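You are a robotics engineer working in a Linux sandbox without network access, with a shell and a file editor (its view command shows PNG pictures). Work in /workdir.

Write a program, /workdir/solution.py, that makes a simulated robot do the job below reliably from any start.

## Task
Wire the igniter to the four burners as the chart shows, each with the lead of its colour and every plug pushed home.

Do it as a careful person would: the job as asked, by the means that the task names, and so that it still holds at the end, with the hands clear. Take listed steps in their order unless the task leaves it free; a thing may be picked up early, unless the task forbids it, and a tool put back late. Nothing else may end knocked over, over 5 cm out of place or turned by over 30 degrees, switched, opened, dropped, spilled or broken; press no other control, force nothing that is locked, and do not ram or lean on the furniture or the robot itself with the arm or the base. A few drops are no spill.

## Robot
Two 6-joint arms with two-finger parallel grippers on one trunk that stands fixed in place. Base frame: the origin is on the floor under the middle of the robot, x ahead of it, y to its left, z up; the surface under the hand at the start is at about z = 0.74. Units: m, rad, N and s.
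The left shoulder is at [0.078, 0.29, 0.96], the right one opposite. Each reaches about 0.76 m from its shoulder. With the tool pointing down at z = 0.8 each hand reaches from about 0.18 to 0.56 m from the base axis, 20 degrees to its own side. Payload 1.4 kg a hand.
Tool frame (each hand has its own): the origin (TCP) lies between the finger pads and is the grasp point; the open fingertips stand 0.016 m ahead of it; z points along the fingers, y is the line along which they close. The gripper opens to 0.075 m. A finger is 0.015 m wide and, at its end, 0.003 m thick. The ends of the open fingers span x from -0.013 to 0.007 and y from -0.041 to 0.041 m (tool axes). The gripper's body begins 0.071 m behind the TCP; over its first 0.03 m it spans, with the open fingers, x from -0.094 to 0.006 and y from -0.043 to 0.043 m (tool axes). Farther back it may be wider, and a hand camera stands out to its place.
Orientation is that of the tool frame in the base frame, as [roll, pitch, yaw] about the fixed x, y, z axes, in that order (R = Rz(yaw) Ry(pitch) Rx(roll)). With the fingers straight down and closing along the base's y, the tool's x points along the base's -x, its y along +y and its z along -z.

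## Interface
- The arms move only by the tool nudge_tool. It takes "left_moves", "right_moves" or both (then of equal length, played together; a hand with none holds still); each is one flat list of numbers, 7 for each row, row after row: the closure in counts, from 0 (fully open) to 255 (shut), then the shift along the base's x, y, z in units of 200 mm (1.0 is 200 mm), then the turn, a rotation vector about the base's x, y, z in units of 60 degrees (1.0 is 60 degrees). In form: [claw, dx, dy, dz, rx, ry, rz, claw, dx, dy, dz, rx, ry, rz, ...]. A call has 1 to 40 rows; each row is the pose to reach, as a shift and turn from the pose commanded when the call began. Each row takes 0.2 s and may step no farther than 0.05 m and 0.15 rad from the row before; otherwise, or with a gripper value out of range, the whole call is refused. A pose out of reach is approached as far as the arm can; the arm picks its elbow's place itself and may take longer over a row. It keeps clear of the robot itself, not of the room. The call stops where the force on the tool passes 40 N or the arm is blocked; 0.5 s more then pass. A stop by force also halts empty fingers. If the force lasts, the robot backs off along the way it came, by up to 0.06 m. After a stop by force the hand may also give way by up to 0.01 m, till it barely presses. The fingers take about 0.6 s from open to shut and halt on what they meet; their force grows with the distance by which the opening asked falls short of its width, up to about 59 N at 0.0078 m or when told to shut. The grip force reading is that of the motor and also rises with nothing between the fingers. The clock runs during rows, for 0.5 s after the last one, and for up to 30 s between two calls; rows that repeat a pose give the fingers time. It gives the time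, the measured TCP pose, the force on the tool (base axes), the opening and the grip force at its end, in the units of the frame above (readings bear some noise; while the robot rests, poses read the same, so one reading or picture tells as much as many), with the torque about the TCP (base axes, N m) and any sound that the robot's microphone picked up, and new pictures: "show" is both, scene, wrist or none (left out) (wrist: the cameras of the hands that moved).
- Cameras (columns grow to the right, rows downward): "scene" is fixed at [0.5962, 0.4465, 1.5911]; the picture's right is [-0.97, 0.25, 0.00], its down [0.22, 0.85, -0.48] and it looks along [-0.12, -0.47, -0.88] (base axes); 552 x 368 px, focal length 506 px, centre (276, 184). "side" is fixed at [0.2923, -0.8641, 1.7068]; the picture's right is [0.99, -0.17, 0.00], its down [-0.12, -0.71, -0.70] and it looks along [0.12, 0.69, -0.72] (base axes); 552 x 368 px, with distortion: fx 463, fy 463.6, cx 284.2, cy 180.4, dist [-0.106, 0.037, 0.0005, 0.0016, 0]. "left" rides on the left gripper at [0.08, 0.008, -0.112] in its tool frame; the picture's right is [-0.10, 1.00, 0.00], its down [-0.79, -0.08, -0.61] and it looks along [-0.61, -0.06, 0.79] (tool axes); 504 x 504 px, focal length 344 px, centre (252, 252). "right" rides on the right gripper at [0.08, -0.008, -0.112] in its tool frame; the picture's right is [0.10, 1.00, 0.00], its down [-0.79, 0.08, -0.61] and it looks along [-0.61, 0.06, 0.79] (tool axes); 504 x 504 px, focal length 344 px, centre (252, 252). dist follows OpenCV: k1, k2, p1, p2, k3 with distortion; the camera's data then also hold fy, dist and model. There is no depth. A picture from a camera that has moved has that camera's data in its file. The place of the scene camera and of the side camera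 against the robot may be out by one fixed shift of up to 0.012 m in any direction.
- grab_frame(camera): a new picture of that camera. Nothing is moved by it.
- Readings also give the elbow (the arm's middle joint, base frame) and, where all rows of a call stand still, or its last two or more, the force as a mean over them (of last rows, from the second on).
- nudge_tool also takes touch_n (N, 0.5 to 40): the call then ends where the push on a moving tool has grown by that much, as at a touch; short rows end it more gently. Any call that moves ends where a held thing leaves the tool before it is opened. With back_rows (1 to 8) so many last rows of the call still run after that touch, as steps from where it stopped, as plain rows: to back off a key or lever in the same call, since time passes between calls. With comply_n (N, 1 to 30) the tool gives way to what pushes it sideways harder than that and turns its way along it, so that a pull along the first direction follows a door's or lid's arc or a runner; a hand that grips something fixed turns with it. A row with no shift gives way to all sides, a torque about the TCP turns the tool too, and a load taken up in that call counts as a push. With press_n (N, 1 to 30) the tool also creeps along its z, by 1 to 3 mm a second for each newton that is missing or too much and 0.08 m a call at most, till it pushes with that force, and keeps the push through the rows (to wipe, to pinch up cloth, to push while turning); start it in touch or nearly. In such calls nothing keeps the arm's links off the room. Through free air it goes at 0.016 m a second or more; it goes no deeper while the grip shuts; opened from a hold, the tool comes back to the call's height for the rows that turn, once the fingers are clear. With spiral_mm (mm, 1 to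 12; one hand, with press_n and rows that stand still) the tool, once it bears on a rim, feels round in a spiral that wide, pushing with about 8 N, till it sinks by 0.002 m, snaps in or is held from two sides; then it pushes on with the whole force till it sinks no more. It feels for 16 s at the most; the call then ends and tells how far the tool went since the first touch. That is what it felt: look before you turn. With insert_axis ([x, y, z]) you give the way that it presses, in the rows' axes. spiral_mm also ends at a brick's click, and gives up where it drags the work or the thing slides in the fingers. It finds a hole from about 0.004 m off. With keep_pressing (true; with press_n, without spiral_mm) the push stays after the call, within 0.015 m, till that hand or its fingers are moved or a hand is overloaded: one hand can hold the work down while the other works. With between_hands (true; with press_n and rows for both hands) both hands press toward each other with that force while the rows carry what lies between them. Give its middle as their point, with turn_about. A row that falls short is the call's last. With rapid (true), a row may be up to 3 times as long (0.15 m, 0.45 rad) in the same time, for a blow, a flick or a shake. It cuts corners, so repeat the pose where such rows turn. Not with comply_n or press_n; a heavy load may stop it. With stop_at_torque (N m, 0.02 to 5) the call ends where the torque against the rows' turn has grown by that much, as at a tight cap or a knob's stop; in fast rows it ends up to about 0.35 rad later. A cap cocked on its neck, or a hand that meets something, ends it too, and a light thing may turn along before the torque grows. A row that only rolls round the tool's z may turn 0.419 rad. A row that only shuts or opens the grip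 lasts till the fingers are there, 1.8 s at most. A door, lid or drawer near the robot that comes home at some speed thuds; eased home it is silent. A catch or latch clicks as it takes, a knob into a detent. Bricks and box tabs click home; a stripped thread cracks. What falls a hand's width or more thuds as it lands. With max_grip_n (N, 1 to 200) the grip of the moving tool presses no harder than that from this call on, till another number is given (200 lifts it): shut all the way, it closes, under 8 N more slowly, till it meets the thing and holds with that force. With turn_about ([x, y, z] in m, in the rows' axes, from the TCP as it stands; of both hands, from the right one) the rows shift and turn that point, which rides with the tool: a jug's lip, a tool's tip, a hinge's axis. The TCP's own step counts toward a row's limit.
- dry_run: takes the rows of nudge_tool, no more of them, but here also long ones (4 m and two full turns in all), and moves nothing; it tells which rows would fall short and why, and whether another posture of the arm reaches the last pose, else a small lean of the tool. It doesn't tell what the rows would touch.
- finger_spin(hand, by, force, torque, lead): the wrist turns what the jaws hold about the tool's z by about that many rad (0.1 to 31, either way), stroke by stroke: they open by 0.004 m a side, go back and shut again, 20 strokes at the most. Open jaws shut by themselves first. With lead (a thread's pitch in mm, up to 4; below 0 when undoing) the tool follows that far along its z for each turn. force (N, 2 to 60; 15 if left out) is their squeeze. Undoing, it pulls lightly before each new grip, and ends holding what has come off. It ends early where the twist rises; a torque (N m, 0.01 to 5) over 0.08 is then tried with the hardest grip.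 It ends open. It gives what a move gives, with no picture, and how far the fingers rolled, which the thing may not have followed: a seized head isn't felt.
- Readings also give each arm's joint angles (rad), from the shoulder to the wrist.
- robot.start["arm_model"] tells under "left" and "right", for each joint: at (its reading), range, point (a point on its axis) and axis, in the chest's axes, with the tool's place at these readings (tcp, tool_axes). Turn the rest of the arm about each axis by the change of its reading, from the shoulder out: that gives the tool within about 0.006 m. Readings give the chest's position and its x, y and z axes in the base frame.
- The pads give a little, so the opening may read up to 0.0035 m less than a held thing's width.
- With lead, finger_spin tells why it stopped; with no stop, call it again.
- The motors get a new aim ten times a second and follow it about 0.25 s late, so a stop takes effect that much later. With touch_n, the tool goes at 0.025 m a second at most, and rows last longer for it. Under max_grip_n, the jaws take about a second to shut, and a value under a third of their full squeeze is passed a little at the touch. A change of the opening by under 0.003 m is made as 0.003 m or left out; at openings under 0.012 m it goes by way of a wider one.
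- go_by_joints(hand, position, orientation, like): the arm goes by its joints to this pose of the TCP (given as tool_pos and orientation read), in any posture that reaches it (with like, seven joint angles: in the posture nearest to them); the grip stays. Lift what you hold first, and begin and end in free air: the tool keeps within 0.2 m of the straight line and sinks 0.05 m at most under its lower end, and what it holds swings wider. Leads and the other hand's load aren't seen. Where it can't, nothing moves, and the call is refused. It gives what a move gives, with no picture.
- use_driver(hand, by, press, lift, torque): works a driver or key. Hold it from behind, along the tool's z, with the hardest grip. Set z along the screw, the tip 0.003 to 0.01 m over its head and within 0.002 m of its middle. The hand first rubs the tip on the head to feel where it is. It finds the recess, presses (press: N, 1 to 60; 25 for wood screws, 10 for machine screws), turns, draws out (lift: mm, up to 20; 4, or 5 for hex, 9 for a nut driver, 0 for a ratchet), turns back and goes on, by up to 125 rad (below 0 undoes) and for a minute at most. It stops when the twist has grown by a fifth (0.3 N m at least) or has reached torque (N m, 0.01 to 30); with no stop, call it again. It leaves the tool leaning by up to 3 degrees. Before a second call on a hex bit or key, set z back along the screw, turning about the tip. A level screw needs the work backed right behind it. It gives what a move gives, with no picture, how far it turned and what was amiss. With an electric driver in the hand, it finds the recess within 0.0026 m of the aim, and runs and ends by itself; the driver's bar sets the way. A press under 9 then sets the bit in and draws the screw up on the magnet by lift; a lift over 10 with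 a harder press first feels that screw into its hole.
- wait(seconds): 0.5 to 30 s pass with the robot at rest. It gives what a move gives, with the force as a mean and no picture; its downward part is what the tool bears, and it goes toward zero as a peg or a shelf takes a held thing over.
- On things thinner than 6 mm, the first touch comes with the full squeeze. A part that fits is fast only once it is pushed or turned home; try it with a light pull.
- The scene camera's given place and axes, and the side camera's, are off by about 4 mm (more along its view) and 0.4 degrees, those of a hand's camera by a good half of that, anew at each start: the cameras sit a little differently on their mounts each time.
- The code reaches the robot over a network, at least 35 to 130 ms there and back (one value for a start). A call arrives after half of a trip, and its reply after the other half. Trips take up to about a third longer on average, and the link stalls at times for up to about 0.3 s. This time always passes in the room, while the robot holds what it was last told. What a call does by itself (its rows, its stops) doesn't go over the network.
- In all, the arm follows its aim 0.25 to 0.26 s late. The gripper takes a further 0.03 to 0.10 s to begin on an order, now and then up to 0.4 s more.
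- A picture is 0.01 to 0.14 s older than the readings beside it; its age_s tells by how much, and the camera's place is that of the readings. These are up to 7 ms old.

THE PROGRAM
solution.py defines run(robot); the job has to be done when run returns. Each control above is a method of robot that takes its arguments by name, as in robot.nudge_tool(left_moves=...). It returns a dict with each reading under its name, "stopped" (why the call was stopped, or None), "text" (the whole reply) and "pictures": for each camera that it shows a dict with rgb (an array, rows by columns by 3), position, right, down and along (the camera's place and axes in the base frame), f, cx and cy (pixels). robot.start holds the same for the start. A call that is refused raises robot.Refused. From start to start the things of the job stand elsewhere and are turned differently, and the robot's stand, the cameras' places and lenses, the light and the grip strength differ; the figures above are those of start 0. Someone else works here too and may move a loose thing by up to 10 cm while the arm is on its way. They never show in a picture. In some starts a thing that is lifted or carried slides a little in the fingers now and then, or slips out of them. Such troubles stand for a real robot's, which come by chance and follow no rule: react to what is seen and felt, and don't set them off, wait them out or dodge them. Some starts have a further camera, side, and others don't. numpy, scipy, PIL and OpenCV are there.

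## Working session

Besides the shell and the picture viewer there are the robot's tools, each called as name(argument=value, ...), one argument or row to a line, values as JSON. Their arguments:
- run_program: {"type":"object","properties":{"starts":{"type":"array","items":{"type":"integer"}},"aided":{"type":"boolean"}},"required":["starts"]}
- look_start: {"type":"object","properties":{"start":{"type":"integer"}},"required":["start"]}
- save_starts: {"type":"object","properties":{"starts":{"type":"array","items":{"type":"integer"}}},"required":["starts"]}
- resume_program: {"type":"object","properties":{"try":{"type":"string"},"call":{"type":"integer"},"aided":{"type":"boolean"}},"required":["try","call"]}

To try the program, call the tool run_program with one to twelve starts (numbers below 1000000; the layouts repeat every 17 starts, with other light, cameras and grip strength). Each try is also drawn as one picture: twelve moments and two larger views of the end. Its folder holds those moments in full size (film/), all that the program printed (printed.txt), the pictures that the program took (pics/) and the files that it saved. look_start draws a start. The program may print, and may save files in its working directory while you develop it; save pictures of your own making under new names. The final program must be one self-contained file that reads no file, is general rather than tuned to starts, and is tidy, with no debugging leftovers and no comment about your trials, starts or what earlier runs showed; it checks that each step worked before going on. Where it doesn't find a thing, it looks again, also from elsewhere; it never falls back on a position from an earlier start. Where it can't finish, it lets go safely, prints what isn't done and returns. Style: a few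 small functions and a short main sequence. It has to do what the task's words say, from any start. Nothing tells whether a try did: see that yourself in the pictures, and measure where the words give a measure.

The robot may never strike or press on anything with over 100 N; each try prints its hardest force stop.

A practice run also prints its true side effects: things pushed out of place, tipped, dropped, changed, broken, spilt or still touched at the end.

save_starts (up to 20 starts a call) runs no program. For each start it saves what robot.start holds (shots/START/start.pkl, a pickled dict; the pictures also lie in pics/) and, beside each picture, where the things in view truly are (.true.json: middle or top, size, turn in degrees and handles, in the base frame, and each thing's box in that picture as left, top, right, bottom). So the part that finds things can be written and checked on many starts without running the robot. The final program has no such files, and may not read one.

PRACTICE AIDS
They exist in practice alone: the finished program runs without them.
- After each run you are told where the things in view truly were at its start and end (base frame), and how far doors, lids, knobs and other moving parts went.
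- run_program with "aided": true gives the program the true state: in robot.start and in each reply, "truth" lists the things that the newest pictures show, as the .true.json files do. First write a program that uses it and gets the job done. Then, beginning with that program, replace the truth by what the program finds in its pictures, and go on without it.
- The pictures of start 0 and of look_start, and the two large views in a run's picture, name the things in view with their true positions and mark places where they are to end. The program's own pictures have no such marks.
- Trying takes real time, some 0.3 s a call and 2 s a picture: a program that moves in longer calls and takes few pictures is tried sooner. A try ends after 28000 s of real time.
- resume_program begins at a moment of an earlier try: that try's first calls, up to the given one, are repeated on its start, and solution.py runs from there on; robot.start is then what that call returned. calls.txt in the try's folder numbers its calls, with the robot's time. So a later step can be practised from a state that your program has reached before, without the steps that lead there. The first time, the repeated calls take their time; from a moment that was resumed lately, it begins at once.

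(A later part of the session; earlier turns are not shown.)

run_program(
  starts=[46,47,48,49,50,51,52,53,54,55,56,57],
  aided=true,
)

```text
start 46: the program ran to its end; ended at 768 s after 287 calls; force stops 0; side effects: none; picture: runs/022_start46/film.png
truly, at the start (base frame, m): red ignition lead middle [0.496, -0.03, 0.743]; red lead plug middle [0.492, 0.166, 0.746], turned 4.0 degrees; red lead plug middle [0.517, -0.226, 0.746], turned -176.0 degrees; yellow ignition lead middle [0.345, 0.038, 0.743]; yellow lead plug middle [0.348, 0.235, 0.746], turned 2.0 degrees; yellow lead plug middle [0.359, -0.158, 0.746], turned -178.0 degrees; blue ignition lead middle [0.383, -0.039, 0.743]; blue lead plug middle [0.382, 0.158, 0.746], turned 3.0 degrees; blue lead plug middle [0.399, -0.235, 0.746], turned -177.0 degrees; white ignition lead middle [0.453, -0.005, 0.743]; white lead plug middle [0.454, 0.192, 0.746], turned 2.0 degrees; white lead plug middle [0.468, -0.202, 0.746], turned -178.0 degrees
truly, at the end (base frame, m): red ignition lead middle [0.42, 0.11, 0.764]; red lead plug middle [0.517, 0.168, 0.776], turned 90.0 degrees; red lead plug middle [0.516, 0.11, 0.776], turned -89.0 degrees; yellow ignition lead middle [0.422, -0.035, 0.766]; yellow lead plug middle [0.517, 0.07, 0.776], turned -89.0 degrees; yellow lead plug middle [0.516, -0.136, 0.775], turned -89.0 degrees; blue ignition lead middle [0.421, 0.131, 0.773]; blue lead plug middle [0.516, 0.236, 0.776], turned -90.0 degrees; blue lead plug middle [0.516, 0.03, 0.776], turned -91.0 degrees; white ignition lead middle [0.414, -0.038, 0.757]; white lead plug middle [0.517, -0.01, 0.776], turned -89.0 degrees; white lead plug middle [0.516, -0.068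, 0.775], turned -90.0 degrees
yellow plug: a pose is out of reach

start 47: the program ran to its end; ended at 681 s after 263 calls; force stops 0; side effects: none; picture: runs/022_start47/film.png
truly, at the start (base frame, m): red ignition lead middle [0.425, 0.072, 0.745]; red lead plug middle [0.37, 0.261, 0.747], turned 25.0 degrees; red lead plug middle [0.464, -0.121, 0.746], turned -177.0 degrees; yellow ignition lead middle [0.344, -0.001, 0.743]; yellow lead plug middle [0.341, 0.196, 0.746], turned 3.0 degrees; yellow lead plug middle [0.363, -0.197, 0.746], turned -177.0 degrees; blue ignition lead middle [0.41, 0.134, 0.743]; blue lead plug middle [0.445, 0.327, 0.746], turned -6.0 degrees; blue lead plug middle [0.393, -0.062, 0.746], turned 172.0 degrees; white ignition lead middle [0.456, -0.016, 0.743]; white lead plug middle [0.495, 0.178, 0.746], turned -10.0 degrees; white lead plug middle [0.42, -0.21, 0.746], turned 164.0 degrees
truly, at the end (base frame, m): red ignition lead middle [0.413, 0.136, 0.758]; red lead plug middle [0.517, 0.168, 0.776], turned -90.0 degrees; red lead plug middle [0.517, 0.11, 0.776], turned -90.0 degrees; yellow ignition lead middle [0.423, -0.035, 0.758]; yellow lead plug middle [0.517, 0.07, 0.776], turned -90.0 degrees; yellow lead plug middle [0.517, -0.136, 0.776], turned -91.0 degrees; blue ignition lead middle [0.423, 0.133, 0.757]; blue lead plug middle [0.516, 0.236, 0.776], turned -90.0 degrees; blue lead plug middle [0.516, 0.03, 0.777], turned -90.0 degrees; white ignition lead middle [0.424, -0.031, 0.762]; white lead plug middle [0.517, -0.01, 0.776], turned -91.0 degrees; white lead plug middle [0.516, -0.068, 0.775], turned -5.0 degrees

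start 48: the program ran to its end; ended at 733 s after 281 calls; force stops 1, the hardest at 40 N; side effects: none; picture: runs/022_start48/film.png
truly, at the start (base frame, m): red ignition lead middle [0.351, -0.018, 0.743]; red lead plug middle [0.346, 0.177, 0.746], turned 3.0 degrees; red lead plug middle [0.379, -0.212, 0.746], turned -179.0 degrees; yellow ignition lead middle [0.287, -0.105, 0.743]; yellow lead plug middle [0.318, 0.09, 0.746], turned -7.0 degrees; yellow lead plug middle [0.272, -0.301, 0.746], turned 173.0 degrees; blue ignition lead middle [0.382, 0.042, 0.744]; blue lead plug middle [0.437, 0.232, 0.746], turned -11.0 degrees; blue lead plug middle [0.294, -0.131, 0.747], turned 137.0 degrees; white ignition lead middle [0.426, -0.14, 0.743]; white lead plug middle [0.418, 0.057, 0.746], turned 5.0 degrees; white lead plug middle [0.449, -0.335, 0.746], turned -176.0 degrees
truly, at the end (base frame, m): red ignition lead middle [0.373, -0.03, 0.755]; red lead plug middle [0.467, 0.018, 0.776], turned -89.0 degrees; red lead plug middle [0.467, -0.04, 0.776], turned -89.0 degrees; yellow ignition lead middle [0.374, -0.183, 0.757]; yellow lead plug middle [0.467, -0.08, 0.776], turned -90.0 degrees; yellow lead plug middle [0.467, -0.286, 0.776], turned -90.0 degrees; blue ignition lead middle [0.374, -0.016, 0.756]; blue lead plug middle [0.467, 0.086, 0.776], turned -90.0 degrees; blue lead plug middle [0.467, -0.12, 0.776], turned -90.0 degrees; white ignition lead middle [0.39, -0.144, 0.759]; white lead plug middle [0.467, -0.16, 0.776], turned -91.0 degrees; white lead plug middle [0.466, -0.218, 0.775], turned 29.0 degrees
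white plug: stopped in row 5 (right hand): the force on the tool passed its limit at 40 N (the readings are from after the stop); the commanded pose is now the measured one

start 49: the program ran to its end; ended at 700 s after 274 calls; force stops 0; side effects: none; picture: runs/022_start49/film.png
truly, at the start (base frame, m): red ignition lead middle [0.492, -0.216, 0.744]; red lead plug middle [0.504, -0.021, 0.746], turned -3.0 degrees; red lead plug middle [0.519, -0.41, 0.746], turned -169.0 degrees; yellow ignition lead middle [0.335, -0.07, 0.743]; yellow lead plug middle [0.363, 0.125, 0.746], turned -3.0 degrees; yellow lead plug middle [0.322, -0.265, 0.746], turned 174.0 degrees; blue ignition lead middle [0.372, -0.162, 0.743]; blue lead plug middle [0.331, 0.031, 0.747], turned 19.0 degrees; blue lead plug middle [0.418, -0.354, 0.746], turned -167.0 degrees; white ignition lead middle [0.491, -0.061, 0.743]; white lead plug middle [0.496, 0.136, 0.746], turned 0.0 degrees; white lead plug middle [0.508, -0.257, 0.746], turned -177.0 degrees; wiring chart middle [0.752, -0.212, 0.873], turned -92.0 degrees
truly, at the end (base frame, m): red ignition lead middle [0.42, -0.028, 0.758]; red lead plug middle [0.517, -0.04, 0.776], turned 110.0 degrees; red lead plug middle [0.516, 0.018, 0.776], turned -89.0 degrees; yellow ignition lead middle [0.422, -0.182, 0.76]; yellow lead plug middle [0.517, -0.08, 0.776], turned -90.0 degrees; yellow lead plug middle [0.516, -0.286, 0.776], turned -90.0 degrees; blue ignition lead middle [0.422, -0.017, 0.761]; blue lead plug middle [0.515, 0.086, 0.776], turned -90.0 degrees; blue lead plug middle [0.516, -0.12, 0.775], turned -90.0 degrees; white ignition lead middle [0.414, -0.184, 0.756]; white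 lead plug middle [0.517, -0.16, 0.775], turned -90.0 degrees; white lead plug middle [0.516, -0.218, 0.775], turned -90.0 degrees

start 50: the program ran to its end; ended at 706 s after 281 calls; force stops 0; side effects: none; picture: runs/022_start50/film.png
truly, at the start (base frame, m): red ignition lead middle [0.418, 0.004, 0.744]; red lead plug middle [0.411, 0.201, 0.747], turned 6.0 degrees; red lead plug middle [0.434, -0.192, 0.746], turned -179.0 degrees; yellow ignition lead middle [0.438, 0.112, 0.744]; yellow lead plug middle [0.419, 0.306, 0.746], turned 10.0 degrees; yellow lead plug middle [0.494, -0.074, 0.746], turned -160.0 degrees; blue ignition lead middle [0.386, 0.038, 0.743]; blue lead plug middle [0.395, 0.235, 0.746], turned 0.0 degrees; blue lead plug middle [0.393, -0.159, 0.746], turned 180.0 degrees; white ignition lead middle [0.453, -0.072, 0.743]; white lead plug middle [0.488, 0.115, 0.746], turned -19.0 degrees; white lead plug middle [0.479, -0.263, 0.746], turned -174.0 degrees
truly, at the end (base frame, m): red ignition lead middle [0.423, 0.054, 0.762]; red lead plug middle [0.516, 0.118, 0.776], turned -89.0 degrees; red lead plug middle [0.517, 0.06, 0.776], turned -89.0 degrees; yellow ignition lead middle [0.423, -0.075, 0.762]; yellow lead plug middle [0.517, 0.02, 0.776], turned -89.0 degrees; yellow lead plug middle [0.516, -0.186, 0.776], turned -90.0 degrees; blue ignition lead middle [0.394, 0.079, 0.75]; blue lead plug middle [0.516, 0.186, 0.776], turned -89.0 degrees; blue lead plug middle [0.383, -0.102, 0.746], turned -177.0 degrees; white ignition lead middle [0.415, -0.083, 0.76]; white lead plug middle [0.517, -0.06, 0.776], turned -90.0 degrees; white lead plug middle [0.517, -0.118, 0.776],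 turned -90.0 degrees
blue plug: the plug is no longer there
Not done: socket 5 from the left has no blue plug

start 51: the program ran to its end; ended at 720 s after 284 calls; force stops 0; side effects: none; picture: runs/022_start51/film.png
truly, at the start (base frame, m): red ignition lead middle [0.377, 0.01, 0.743]; red lead plug middle [0.379, 0.207, 0.746], turned 2.0 degrees; red lead plug middle [0.391, -0.186, 0.746], turned -178.0 degrees; yellow ignition lead middle [0.337, -0.075, 0.743]; yellow lead plug middle [0.296, 0.117, 0.746], turned 14.0 degrees; yellow lead plug middle [0.394, -0.264, 0.746], turned -166.0 degrees; blue ignition lead middle [0.322, 0.09, 0.744]; blue lead plug middle [0.333, 0.287, 0.746], turned -2.0 degrees; blue lead plug middle [0.292, -0.103, 0.747], turned 156.0 degrees; white ignition lead middle [0.431, 0.039, 0.743]; white lead plug middle [0.45, 0.235, 0.746], turned -3.0 degrees; white lead plug middle [0.428, -0.158, 0.746], turned 177.0 degrees
truly, at the end (base frame, m): red ignition lead middle [0.364, 0.082, 0.756]; red lead plug middle [0.466, 0.118, 0.775], turned -90.0 degrees; red lead plug middle [0.467, 0.06, 0.776], turned -90.0 degrees; yellow ignition lead middle [0.373, -0.083, 0.768]; yellow lead plug middle [0.466, 0.02, 0.775], turned -90.0 degrees; yellow lead plug middle [0.466, -0.186, 0.776], turned -90.0 degrees; blue ignition lead middle [0.371, 0.084, 0.76]; blue lead plug middle [0.464, 0.186, 0.775], turned -91.0 degrees; blue lead plug middle [0.466, -0.02, 0.776], turned -91.0 degrees; white ignition lead middle [0.369, -0.068, 0.761]; white lead plug middle [0.466, -0.06, 0.776], turned -90.0 degrees; white lead plug middle [0.467, -0.118, 0.776], turned -153.0 degrees

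start 52: the program ran to its end; ended at 1118 s after 413 calls; force stops 0; side effects: none; picture: runs/022_start52/film.png
truly, at the start (base frame, m): red ignition lead middle [0.43, 0.0, 0.743]; red lead plug middle [0.45, 0.196, 0.746], turned -6.0 degrees; red lead plug middle [0.435, -0.196, 0.746], turned -180.0 degrees; yellow ignition lead middle [0.323, 0.025, 0.743]; yellow lead plug middle [0.329, 0.221, 0.746], turned 1.0 degrees; yellow lead plug middle [0.333, -0.172, 0.746], turned -180.0 degrees; blue ignition lead middle [0.411, 0.084, 0.743]; blue lead plug middle [0.449, 0.277, 0.746], turned -9.0 degrees; blue lead plug middle [0.389, -0.112, 0.746], turned 171.0 degrees; white ignition lead middle [0.475, 0.05, 0.743]; white lead plug middle [0.49, 0.246, 0.746], turned -2.0 degrees; white lead plug middle [0.475, -0.147, 0.746], turned 178.0 degrees
truly, at the end (base frame, m): red ignition lead middle [0.413, 0.087, 0.758]; red lead plug middle [0.516, 0.118, 0.776], turned -90.0 degrees; red lead plug middle [0.516, 0.06, 0.776], turned -90.0 degrees; yellow ignition lead middle [0.429, -0.08, 0.753]; yellow lead plug middle [0.516, -0.186, 0.776], turned -89.0 degrees; yellow lead plug middle [0.517, 0.02, 0.776], turned -90.0 degrees; blue ignition lead middle [0.442, 0.081, 0.779]; blue lead plug middle [0.516, 0.186, 0.776], turned -90.0 degrees; blue lead plug middle [0.517, -0.02, 0.776], turned -90.0 degrees; white ignition lead middle [0.415, -0.071, 0.764]; white lead plug middle [0.517, -0.06, 0.776], turned -90.0 degrees; white lead plug middle [0.516, -0.118, 0.775], turned -22.0 degrees
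white plug: the fingers did not close on the plug alone
red plug: the plug is no longer there
red plug: the fingers did not close on the plug alone
blue plug: the plug does not go home

start 53: the program ran to its end; ended at 756 s after 297 calls; force stops 0; side effects: none; picture: runs/022_start53/film.png
truly, at the start (base frame, m): red ignition lead middle [0.502, 0.01, 0.743]; red lead plug middle [0.492, 0.207, 0.746], turned 6.0 degrees; red lead plug middle [0.527, -0.185, 0.746], turned -171.0 degrees; yellow ignition lead middle [0.358, 0.187, 0.743]; yellow lead plug middle [0.368, 0.384, 0.746], turned -1.0 degrees; yellow lead plug middle [0.364, -0.01, 0.746], turned 179.0 degrees; blue ignition lead middle [0.406, 0.129, 0.743]; blue lead plug middle [0.411, 0.325, 0.746], turned 1.0 degrees; blue lead plug middle [0.417, -0.068, 0.746], turned -179.0 degrees; white ignition lead middle [0.468, 0.168, 0.743]; white lead plug middle [0.468, 0.365, 0.746], turned 3.0 degrees; white lead plug middle [0.485, -0.028, 0.746], turned -177.0 degrees
truly, at the end (base frame, m): red ignition lead middle [0.425, 0.152, 0.758]; red lead plug middle [0.516, 0.218, 0.776], turned -90.0 degrees; red lead plug middle [0.516, 0.16, 0.776], turned -90.0 degrees; yellow ignition lead middle [0.423, 0.019, 0.762]; yellow lead plug middle [0.517, 0.12, 0.776], turned -90.0 degrees; yellow lead plug middle [0.517, -0.086, 0.776], turned -90.0 degrees; blue ignition lead middle [0.423, 0.181, 0.757]; blue lead plug middle [0.516, 0.286, 0.776], turned -90.0 degrees; blue lead plug middle [0.517, 0.08, 0.776], turned -91.0 degrees; white ignition lead middle [0.419, 0.035, 0.757]; white lead plug middle [0.517, 0.04, 0.776], turned -91.0 degrees; white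 lead plug middle [0.516, -0.018, 0.776], turned -90.0 degrees

start 54: the program ran to its end; ended at 712 s after 267 calls; force stops 0; side effects: none; picture: runs/022_start54/film.png
truly, at the start (base frame, m): red ignition lead middle [0.36, -0.118, 0.743]; red lead plug middle [0.372, 0.079, 0.746], turned -1.0 degrees; red lead plug middle [0.364, -0.315, 0.746], turned 179.0 degrees; yellow ignition lead middle [0.265, -0.106, 0.743]; yellow lead plug middle [0.265, 0.091, 0.746], turned 2.0 degrees; yellow lead plug middle [0.28, -0.303, 0.746], turned -178.0 degrees; blue ignition lead middle [0.442, 0.052, 0.743]; blue lead plug middle [0.451, 0.247, 0.746], turned -2.0 degrees; blue lead plug middle [0.45, -0.143, 0.746], turned 174.0 degrees; white ignition lead middle [0.43, -0.127, 0.744]; white lead plug middle [0.447, 0.068, 0.747], turned 3.0 degrees; white lead plug middle [0.431, -0.323, 0.746], turned -177.0 degrees
truly, at the end (base frame, m): red ignition lead middle [0.365, 0.021, 0.756]; red lead plug middle [0.467, 0.068, 0.776], turned -90.0 degrees; red lead plug middle [0.467, 0.01, 0.775], turned -90.0 degrees; yellow ignition lead middle [0.372, -0.133, 0.762]; yellow lead plug middle [0.467, -0.03, 0.776], turned -90.0 degrees; yellow lead plug middle [0.467, -0.236, 0.776], turned -90.0 degrees; blue ignition lead middle [0.374, 0.037, 0.757]; blue lead plug middle [0.466, 0.136, 0.775], turned -90.0 degrees; blue lead plug middle [0.467, -0.07, 0.776], turned -91.0 degrees; white ignition lead middle [0.364, -0.137, 0.757]; white lead plug middle [0.466, -0.11, 0.776], turned -90.0 degrees; white lead plug middle [0.467, -0.168, 0.776], turned -90.0 degrees

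start 55: the program ran to its end; ended at 1117 s after 414 calls; force stops 1, the hardest at 126 N; side effects: spark red lead is still touched; picture: runs/022_start55/film.png
truly, at the start (base frame, m): red ignition lead middle [0.408, -0.114, 0.744]; red lead plug middle [0.446, 0.077, 0.746], turned -7.0 degrees; red lead plug middle [0.41, -0.308, 0.746], turned -175.0 degrees; yellow ignition lead middle [0.324, 0.021, 0.743]; yellow lead plug middle [0.362, 0.214, 0.746], turned -8.0 degrees; yellow lead plug middle [0.304, -0.175, 0.746], turned 178.0 degrees; blue ignition lead middle [0.341, -0.129, 0.743]; blue lead plug middle [0.377, 0.063, 0.746], turned -11.0 degrees; blue lead plug middle [0.341, -0.325, 0.746], turned -179.0 degrees; white ignition lead middle [0.404, -0.037, 0.743]; white lead plug middle [0.402, 0.156, 0.746], turned -1.0 degrees; white lead plug middle [0.448, -0.225, 0.746], turned -170.0 degrees
truly, at the end (base frame, m): red ignition lead middle [0.239, -0.358, 0.898]; red lead plug middle [0.274, -0.425, 0.917], turned -144.0 degrees; red lead plug middle [0.278, -0.357, 0.756], turned 161.0 degrees; yellow ignition lead middle [0.374, -0.125, 0.759]; yellow lead plug middle [0.467, -0.03, 0.776], turned -88.0 degrees; yellow lead plug middle [0.466, -0.235, 0.776], turned -93.0 degrees; blue ignition lead middle [0.381, 0.009, 0.756]; blue lead plug middle [0.466, 0.135, 0.776], turned -86.0 degrees; blue lead plug middle [0.467, -0.07, 0.776], turned -88.0 degrees; white ignition lead middle [0.387, -0.089, 0.76]; white lead plug middle [0.467, -0.11, 0.776], turned -91.0 degrees; white lead plug middle [0.467, -0.168, 0.776], turned -91.0 degrees
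blue plug: the plug is no longer there
blue plug: the plug is no longer there
blue plug: the plug does not go home
red plug: the plug is no longer there
red plug: the plug is no longer there
red plug: the plug is no longer there
red plug: the plug is no longer there
Not done: socket 2 from the left has no red plug
Not done: socket 3 from the left has no red plug

start 56: the program ran to its end; ended at 732 s after 274 calls; force stops 0; side effects: none; picture: runs/022_start56/film.png
truly, at the start (base frame, m): red ignition lead middle [0.383, 0.019, 0.746]; red lead plug middle [0.329, 0.209, 0.746], turned 100.0 degrees; red lead plug middle [0.462, -0.163, 0.746], turned 129.0 degrees; yellow ignition lead middle [0.302, -0.036, 0.743]; yellow lead plug middle [0.308, 0.161, 0.746], turned 1.0 degrees; yellow lead plug middle [0.313, -0.233, 0.746], turned -179.0 degrees; blue ignition lead middle [0.341, 0.062, 0.743]; blue lead plug middle [0.415, 0.239, 0.746], turned -26.0 degrees; blue lead plug middle [0.331, -0.129, 0.746], turned -175.0 degrees; white ignition lead middle [0.438, -0.109, 0.743]; white lead plug middle [0.446, 0.087, 0.746], turned 11.0 degrees; white lead plug middle [0.418, -0.305, 0.746], turned 175.0 degrees
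truly, at the end (base frame, m): red ignition lead middle [0.37, 0.02, 0.758]; red lead plug middle [0.467, 0.068, 0.776], turned -78.0 degrees; red lead plug middle [0.466, 0.01, 0.776], turned -91.0 degrees; yellow ignition lead middle [0.373, -0.133, 0.76]; yellow lead plug middle [0.467, -0.03, 0.776], turned -89.0 degrees; yellow lead plug middle [0.467, -0.236, 0.776], turned -90.0 degrees; blue ignition lead middle [0.372, 0.035, 0.761]; blue lead plug middle [0.467, 0.136, 0.776], turned -89.0 degrees; blue lead plug middle [0.467, -0.07, 0.776], turned -90.0 degrees; white ignition lead middle [0.386, -0.097, 0.756]; white lead plug middle [0.467, -0.11, 0.776], turned -90.0 degrees; white lead plug middle [0.465, -0.168, 0.775], turned -90.0 degrees

start 57: the program ran to its end; ended at 835 s after 322 calls; force stops 0; side effects: none; picture: runs/022_start57/film.png
truly, at the start (base frame, m): red ignition lead middle [0.419, 0.068, 0.744]; red lead plug middle [0.427, 0.26, 0.746], turned -11.0 degrees; red lead plug middle [0.463, -0.12, 0.746], turned -170.0 degrees; yellow ignition lead middle [0.282, 0.02, 0.743]; yellow lead plug middle [0.311, 0.214, 0.746], turned -6.0 degrees; yellow lead plug middle [0.268, -0.177, 0.746], turned 174.0 degrees; blue ignition lead middle [0.33, -0.112, 0.743]; blue lead plug middle [0.346, 0.084, 0.746], turned -2.0 degrees; blue lead plug middle [0.329, -0.309, 0.746], turned 178.0 degrees; white ignition lead middle [0.419, 0.002, 0.743]; white lead plug middle [0.455, 0.193, 0.746], turned 2.0 degrees; white lead plug middle [0.411, -0.192, 0.746], turned -172.0 degrees
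truly, at the end (base frame, m): red ignition lead middle [0.369, 0.015, 0.756]; red lead plug middle [0.467, 0.068, 0.776], turned -90.0 degrees; red lead plug middle [0.467, 0.01, 0.776], turned -89.0 degrees; yellow ignition lead middle [0.371, -0.135, 0.77]; yellow lead plug middle [0.465, -0.03, 0.776], turned -89.0 degrees; yellow lead plug middle [0.466, -0.236, 0.776], turned -90.0 degrees; blue ignition lead middle [0.371, 0.031, 0.76]; blue lead plug middle [0.464, 0.136, 0.776], turned -89.0 degrees; blue lead plug middle [0.467, -0.07, 0.776], turned -91.0 degrees; white ignition lead middle [0.388, -0.095, 0.763]; white lead plug middle [0.467, -0.168, 0.775], turned -91.0 degrees; white lead plug middle [0.467, -0.11, 0.776], turned 90.0 degrees
red plug: the plug is no longer there
white plug: the plug is no longer there
```

```bash
cd /workdir && ls && wc -l part1.py part2.py part3.py && cat part1.py
```

```text
__pycache__
cache
calib.py
calib3.py
calib4.py
core.py
dbg.png
dbg.py
dev2.py
dump.py
exp1.py
exp2.py
exp3.py
exp4.py
exp5.py
exp6.py
harness.py
kin.py
lastpics.py
mont.py
old
part1.py
part2.py
part3.py
pics
pushes.py
runs
sb.py
shots
solution.py
start0
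stub.py
sv.py
t1.py
t10.py
t11.py
t12.py
t13.py
t14.py
t2.py
t3.py
t4.py
t5.py
t6.py
t7.py
t8.py
t9.py
v
  311 part1.py
  194 part2.py
  387 part3.py
  892 total
"""Wires the igniter to the four burners as the chart shows.

Every place is given in the frame of the rail that carries them: the origin lies in the middle of
the row of sockets, x points into the sockets, y along the row to the robot's left, and z up.
"""
from collections import namedtuple
from contextlib import suppress
from itertools import combinations, product

import cv2
import numpy as np
from scipy.ndimage import map_coordinates
from scipy.optimize import least_squares, linear_sum_assignment

X, Y, Z = np.eye(3)
COLOURS = ('red', 'yellow', 'blue', 'white')
SOCKETS = np.outer([.186, .118, .06, .02, -.02, -.06, -.118, -.186], Y)
IGNITER = [2, 3, 4, 5]
TABLE = -.036
LYING = TABLE + .0065
# The rail's plate, the igniter and the two pairs of burners, each by two opposite corners.
RAIL = [np.array(box) for box in ([[-.006, -.233, TABLE], [.07, .233, TABLE + .006]],
                                  [[0, -.081, TABLE], [.055, .081, .034]],
                                  [[-.003, .092, TABLE], [.055, .212, .062]],
                                  [[-.003, -.212, TABLE], [.055, -.092, .062]])]
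PLUGGED = np.array([[-.045, -.008, -.008], [0, .008, .008]])


class Setback(Exception):
    """A step didn't work out."""


# Geometry

def frame(position=(0, 0, 0), turn=(0, 0, 0)):
    pose = np.eye(4)
    pose[:3, :3] = cv2.Rodrigues(np.array(turn, float))[0]
    pose[:3, 3] = position
    return pose


def turned(axis, degrees):
    return frame(turn=axis * np.radians(degrees))


def carry(pose, points):
    return np.asarray(points) @ pose[:3, :3].T + pose[:3, 3]


def gap(a, b):
    """The shift and the rotation vector that take pose a to pose b."""
    return np.r_[b[:3, 3] - a[:3, 3], cv2.Rodrigues(b[:3, :3] @ a[:3, :3].T)[0].ravel()]


def distance(a, b):
    return np.linalg.norm(a[:3, 3] - b[:3, 3])


def hand_pose(position, yaw=0, tilt=0):
    """The fingers point down, then lean `tilt` degrees forward; forward is `yaw` degrees from x."""
    return frame(position) @ turned(Z, yaw) @ turned(Y, 180 - tilt)


def view_pose(point, reach, yaw, dip):
    """The hand's pose from which its camera sees a point clear of the fingers, `dip` degrees down."""
    return hand_pose(point, yaw, 74 - dip) @ frame(reach * np.array([.274, 0, -.962]) - [.08, 0, -.112])


# Pictures

def colour_masks(rgb):
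    """Sorts the pixels by colour, with the gripper's body as grey and the mat for the brightness."""
    rgb = cv2.GaussianBlur(np.float32(rgb), (0, 0), .6)
    hue, saturation, value = cv2.split(cv2.cvtColor(rgb / np.median(rgb[-60:, 100:-100], axis=(0, 1)), cv2.COLOR_RGB2HSV))
    mat = (hue > 110) & (hue < 185) & (saturation > .11)
    value *= .6 / np.median(value[mat]) if mat.sum() > 2000 else .23
    vivid = (saturation > .28) & (value > .2)
    return {'mat': mat,
            'dark': value < .4,
            'orange': (hue > 8) & (hue < 36) & (saturation > .45) & (value > .25),
            'red': ((hue < 13) | (hue > 335)) & vivid,
            'yellow': (hue > 35) & (hue < 80) & vivid,
            'blue': (hue > 195) & (hue < 245) & vivid,
            'white': (saturation < .2) & (value > .4)}


class View:
    """A picture from a hand camera, and the joint angles at which it was taken."""

    def __init__(self, arm, picture):
        self.q, self.rgb = arm.measured() + arm.slack * arm.PLAY, picture['rgb']
        self.focal, self.centre = picture['f'], np.array([picture['cx'], picture['cy']]) - .5
        self.camera = arm.pose(self.q) @ arm.mount
        self.masks = colour_masks(self.rgb)
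        smooth = cv2.GaussianBlur(np.float32(self.rgb), (0, 0), .8)
        dx, dy = (np.int16(cv2.Sobel(smooth, -1, *order)) for order in ((1, 0), (0, 1)))
        edges = cv2.Canny(dx, dy, 24, 40, L2gradient=True) > 0
        slopes = np.float32(np.stack([dx[edges], dy[edges]], axis=-1))
        steepest = slopes[range(len(slopes)), np.linalg.norm(slopes, axis=2).argmax(1)]
        self.edges, self.normals = np.argwhere(edges)[:, ::-1], steepest / np.linalg.norm(steepest, axis=1)[:, None]

    def project(self, points, camera=None):
        camera = self.camera if camera is None else camera
        local = (np.asarray(points) - camera[:3, 3]) @ camera[:3, :3]
        return local[..., :2] / np.maximum(local[..., 2:], 1e-3) * self.focal + self.centre

    def shows(self, point, border=15):
        return (np.abs(self.project(point) - self.centre) < self.centre - border).all()

    def rectify(self, image, centre, across, down, half):
        """Samples `image` on a grid in space, `half` steps of `across` and of `down` each way."""
        a, b = np.meshgrid(np.arange(-half[0], half[0] + 1), np.arange(-half[1], half[1] + 1))
        pixels = self.project(centre + a[..., None] * across + b[..., None] * down)
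        return cv2.remap(np.float32(image), np.float32(pixels.clip(-9, 9999)), None, cv2.INTER_LINEAR)


def blobs(mask, smallest, largest):
    """The mask's connected parts within a range of areas, each as a mask."""
    count, labels, stats, _ = cv2.connectedComponentsWithStats(np.uint8(mask))
    return [np.uint8(labels == i) for i in range(1, count) if smallest <= stats[i, cv2.CC_STAT_AREA] <= largest]


def middle(blob):
    x, y, width, height = cv2.boundingRect(blob)
    return np.array([x + (width - 1) / 2, y + (height - 1) / 2])


def corners(box):
    return np.array(list(product(*box.T)))


def orange_rings(view):
    """The pixels of the igniter's four socket rings from left to right, or None."""
    rings = [middle(blob) for blob in blobs(view.masks['orange'], 30, 2000)
             if view.masks['dark'][cv2.dilate(blob, None, iterations=2) > cv2.dilate(blob, None)].mean() > .6]
    for row in map(np.array, combinations(sorted(rings, key=lambda ring: -ring[0]), 4)):
        steps = np.diff(row, axis=0)
        if np.linalg.norm(np.diff(steps, axis=0), axis=1).max() < .35 * np.linalg.norm(steps[1]):
            return row
    return None


def match_rings(view, reach=.005, step=.0004):
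    """The pixels of the empty sockets that are in sight near their expected places, by socket."""
    radius = np.hypot(*np.mgrid[-29:30, -29:30]) * step
    template = cv2.GaussianBlur(np.float32((radius < .0092) - 1.3 * (radius < .003)), (0, 0), 1.2)
    margin, rings = int(reach / step), {}
    for index, socket in enumerate(SOCKETS):
        patch = view.rectify(view.rgb[..., 0], socket, Y * step, Z * step, [29 + margin] * 2)
        score = cv2.matchTemplate(patch, template, cv2.TM_CCOEFF_NORMED)
        _, best, _, (i, j) = cv2.minMaxLoc(score)
        if view.shows(socket) and best > .8 and 0 < min(i, j) and max(i, j) < 2 * margin:
            di, dj = ((a - c) / (a + c - 2 * b) / 2 for a, b, c in (score[j, i - 1:i + 2], score[j - 1:j + 2, i]))
            rings[index] = view.project(socket + step * np.array([0, i + di - margin, j + dj - margin]))
    return rings


def fingertip(views, guess, reach=24):
    """The pixel of a fingertip: the top of what stays dark from picture to picture."""
    corner = guess.astype(int) - reach
    dark = np.all([view.masks['dark'][corner[1]:, corner[0]:][:2 * reach, :2 * reach] for view in views], axis=0)
    rows, columns = np.nonzero(max(blobs(dark, 1, dark.size), key=np.sum))
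    return corner + [columns[rows < rows.min() + 3].mean(), rows.min() - .5]


# The chart

def glyph(patch):
    """The bright character in the middle of a patch, cut out and brought to one size and contrast."""
    bright = patch > (patch.min() + patch.max()) / 2 - 1
    near = np.outer(*map(np.hanning, patch.shape))
    x, y, width, height = cv2.boundingRect(max(blobs(bright, 1, bright.size), key=lambda blob: (blob * near).sum()))
    shape = cv2.GaussianBlur(cv2.resize(patch[y:y + height, x:x + width], (20, 24)), (0, 0), 1.2).ravel()
    return (shape - shape.mean()) / (np.linalg.norm(shape - shape.mean()) + 1e-9)


def socket_labels(sightings):
    """The character over each socket."""
    labels = []
    for index, socket in enumerate(SOCKETS):
        patches = [view.rectify(view.rgb[..., 1], socket + Z * .0215, -Y * .0003, -Z * .0003, (24, 24))
                   for view, rings in sightings if index in rings]
        labels.append(glyph(255 - np.median(patches, axis=0)))
    return np.array(labels)


def stripes(view, colour):
    """The left and right end of each straight bar of a colour."""
    for blob in blobs(view.masks[colour], 200, 4000):
        pixels = np.argwhere(blob)[:, ::-1]
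        centre, (_, _, axes) = pixels.mean(0), np.linalg.svd(pixels - pixels.mean(0), full_matrices=False)
        length, width = np.std((pixels - centre) @ axes.T, axis=0) * 12 ** .5
        if length > 8 * width and len(pixels) > .8 * length * width:
            along = axes[0] * np.sign(axes[0, 0])
            yield centre + np.outer(np.percentile((pixels - centre) @ along, [99, 1]), along)


def read_chart(view, labels):
    """The colour that each socket is to get, or None where the chart can't be read in this picture.

    The coloured stripes fix the chart's grid; the white one takes the row that reads best."""
    best, wiring = .6, None
    for *bars, white in product(*(stripes(view, colour) for colour in COLOURS[:3]), range(4)):
        ranks = np.argsort(np.argsort([-bar[:, 1].mean() for bar in bars]))
        heights = 40 + 72 * np.r_[ranks + (ranks >= white), white]
        warp = cv2.findHomography(np.concatenate(bars), np.float32([[x, y] for y in heights[:3] for x in (75, 375)]))[0]
        chart = cv2.warpPerspective(np.float32(view.rgb[..., 1]), warp, (450, 300))
        likeness = np.array([glyph(chart[y - 26:y + 27, x - 26:x + 27]) for y in heights for x in (40, 410)]) @ labels.T
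        sockets = linear_sum_assignment(likeness, maximize=True)[1]
        worst = likeness[range(8), sockets].min()
        if read_chart.dev is None or worst > read_chart.dev[3]: read_chart.dev = chart, likeness, sockets, worst  # dev
        if worst > best and (np.isin(sockets, IGNITER).reshape(4, 2).sum(1) == 1).all():
            best, wiring = worst, {int(socket): COLOURS[i // 2] for i, socket in enumerate(sockets)}
    return wiring


read_chart.dev = None  # dev


# Plugs: a plug's frame lies in the middle of its body, with x along the pin.

Plug = namedtuple('Plug', 'colour pose share')
BODY = np.array([(np.array([.013, .0065, .0065]) - .0009 * (np.arange(3) != i)) * sign
                 for i in range(3) for sign in product((-1, 1), repeat=3)])
# How far a plug's six coordinates may be from a guess, on the mat and in the fingers.
LOOSE = np.array([.003, .003, .003, .35, .13, .1])
HELD = np.array([.003, .001, .004, .03, .1, .02])


def outline(view, pose):
    return cv2.convexHull(np.float32(view.project(carry(pose, BODY))))[:, 0]


def edges_near(view, colour, pose, reach=.012):
    """Edges near a plug with its colour on the inner side: their places and outward normals."""
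    hull, margin = outline(view, pose), reach * view.focal / distance(pose, view.camera)
    near = ((view.edges > hull.min(0) - margin) & (view.edges < hull.max(0) + margin)).all(1)
    points, normals = np.tile(view.edges[near], (2, 1)), np.r_[view.normals[near], -view.normals[near]]
    steps = np.arange(-2.25, 2.3, .5)
    across = (points[:, None] + steps[:, None] * normals[:, None]).clip(0, 2 * view.centre)
    profiles = np.stack([map_coordinates(view.rgb[..., i], across.T[::-1], float, order=1).T for i in range(3)], axis=2)
    weights = np.linalg.norm(np.diff(profiles, axis=1), axis=2) ** 3 + 1e-9
    points = points + (weights @ (steps[1:] - .25) / weights.sum(1))[:, None] * normals
    inside, outside = view.masks[colour], ~view.masks[colour] | view.masks['mat']
    keep = np.all([map_coordinates(mask, (points + step * normals).T[::-1], order=0)
                   for mask, step in ((inside, -4.5), (inside, -2.2), (outside, 2.5))], axis=0)
    return points[keep], normals[keep]


def fit_plug(view, colour, guess, spread, tries=5):
    """Fits a plug's outline to a picture, and tells what share of that outline the picture shows."""
    points, outward = edges_near(view, colour, guess)
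    steps = np.repeat([1e-4, 5e-3], 3) / spread

    def pose(x):
        return guess @ frame(x[:3] * spread[:3], x[3:] * spread[3:])

    def misses(x):
        hull = outline(view, pose(x))
        normals = (np.roll(hull, -1, 0) - hull)[:, ::-1] * [1, -1]
        lengths = np.linalg.norm(normals, axis=1) + 1e-9
        normals /= lengths[:, None]
        beyond = points @ normals.T - (normals * hull).sum(1)
        return beyond.max(1), (normals[beyond.argmax(1)] * outward).sum(1) > .85, lengths.sum()

    def share(x, tolerance):
        miss, alike, length = misses(x)
        return (alike & (np.abs(miss) < tolerance)).sum() / length

    def refined(x):
        for tolerance in (4, 3, 2, 1.5, 1, 1, .7, .7, .7):
            miss, alike, _ = misses(x)
            slopes = np.transpose([(misses(x + step * unit)[0] - miss) / step for step, unit in zip(steps, np.eye(6))])
            weighted = slopes.T * alike / (1 + (miss / tolerance) ** 2) ** 2 / (2 * tolerance) ** 2
            x = x - np.linalg.solve(weighted @ slopes + np.eye(6), weighted @ miss + x)
        return x

    starts = sorted(np.random.default_rng(0).uniform(-2, 2, (60 * tries, 6)), key=lambda x: -share(x, 3))[:tries]
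    best = max(map(refined, [np.zeros(6)] + starts), key=lambda x: share(x, .8) - .01 * x @ x)
    return Plug(colour, pose(best), share(best, .8))


def plug_template(yaw, step):
    """A plug with its cable as seen from above, with a border that counts against a match."""
    down, across = np.mgrid[-22:23, -22:23] * step
    x, y = np.tensordot(turned(Z, -yaw)[:2, :2], [across, down], 1)
    plug = (abs(x) < .013) & (abs(y) < .0065) | (x < 0) & (x > -.031) & (abs(y) < .0025)
    border = (abs(x) < .031) & (abs(y) < .014) & ~plug & ~((x > 0) & (x < .023) & (abs(y) < .003))
    return np.float32(plug / plug.sum() - .8 * border / border.sum())


def find_plugs(view, colour, boxes, step=.0015):
    """The plugs of a colour that a picture shows on the mat, outside of these boxes."""
    centre, half, eye = np.array([-.14, 0, LYING]), np.array([150, 370]), view.camera[:3, 3]
    plan = view.rectify(view.masks[colour], centre, X * step, Y * step, half)
    for box in boxes:
        rays = corners(box) - eye
        hidden = (eye + rays * (LYING - eye[2]) / rays[:, 2:] - centre)[:, :2] / step + half
        cv2.fillConvexPoly(plan, cv2.convexHull(np.int32(hidden.round())), 0)
    scores = np.array([cv2.filter2D(plan, -1, plug_template(yaw, step)) for yaw in range(0, 360, 15)])
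    plugs = []
    while scores.max() > .58 and len(plugs) < 5:
        turn, row, column = np.unravel_index(scores.argmax(), scores.shape)
        find_plugs.dev.append(scores.max())  # dev
        scores[:, max(row - 12, 0):row + 13, max(column - 12, 0):column + 13] = 0
        guess = frame(centre + step * np.r_[[column, row] - half, 0]) @ turned(Z, 15 * turn)
        plugs.append(fit_plug(view, colour, guess, LOOSE, tries=2))
    return [plug for plug in plugs if plug.share > .47]


find_plugs.dev = []  # dev
```

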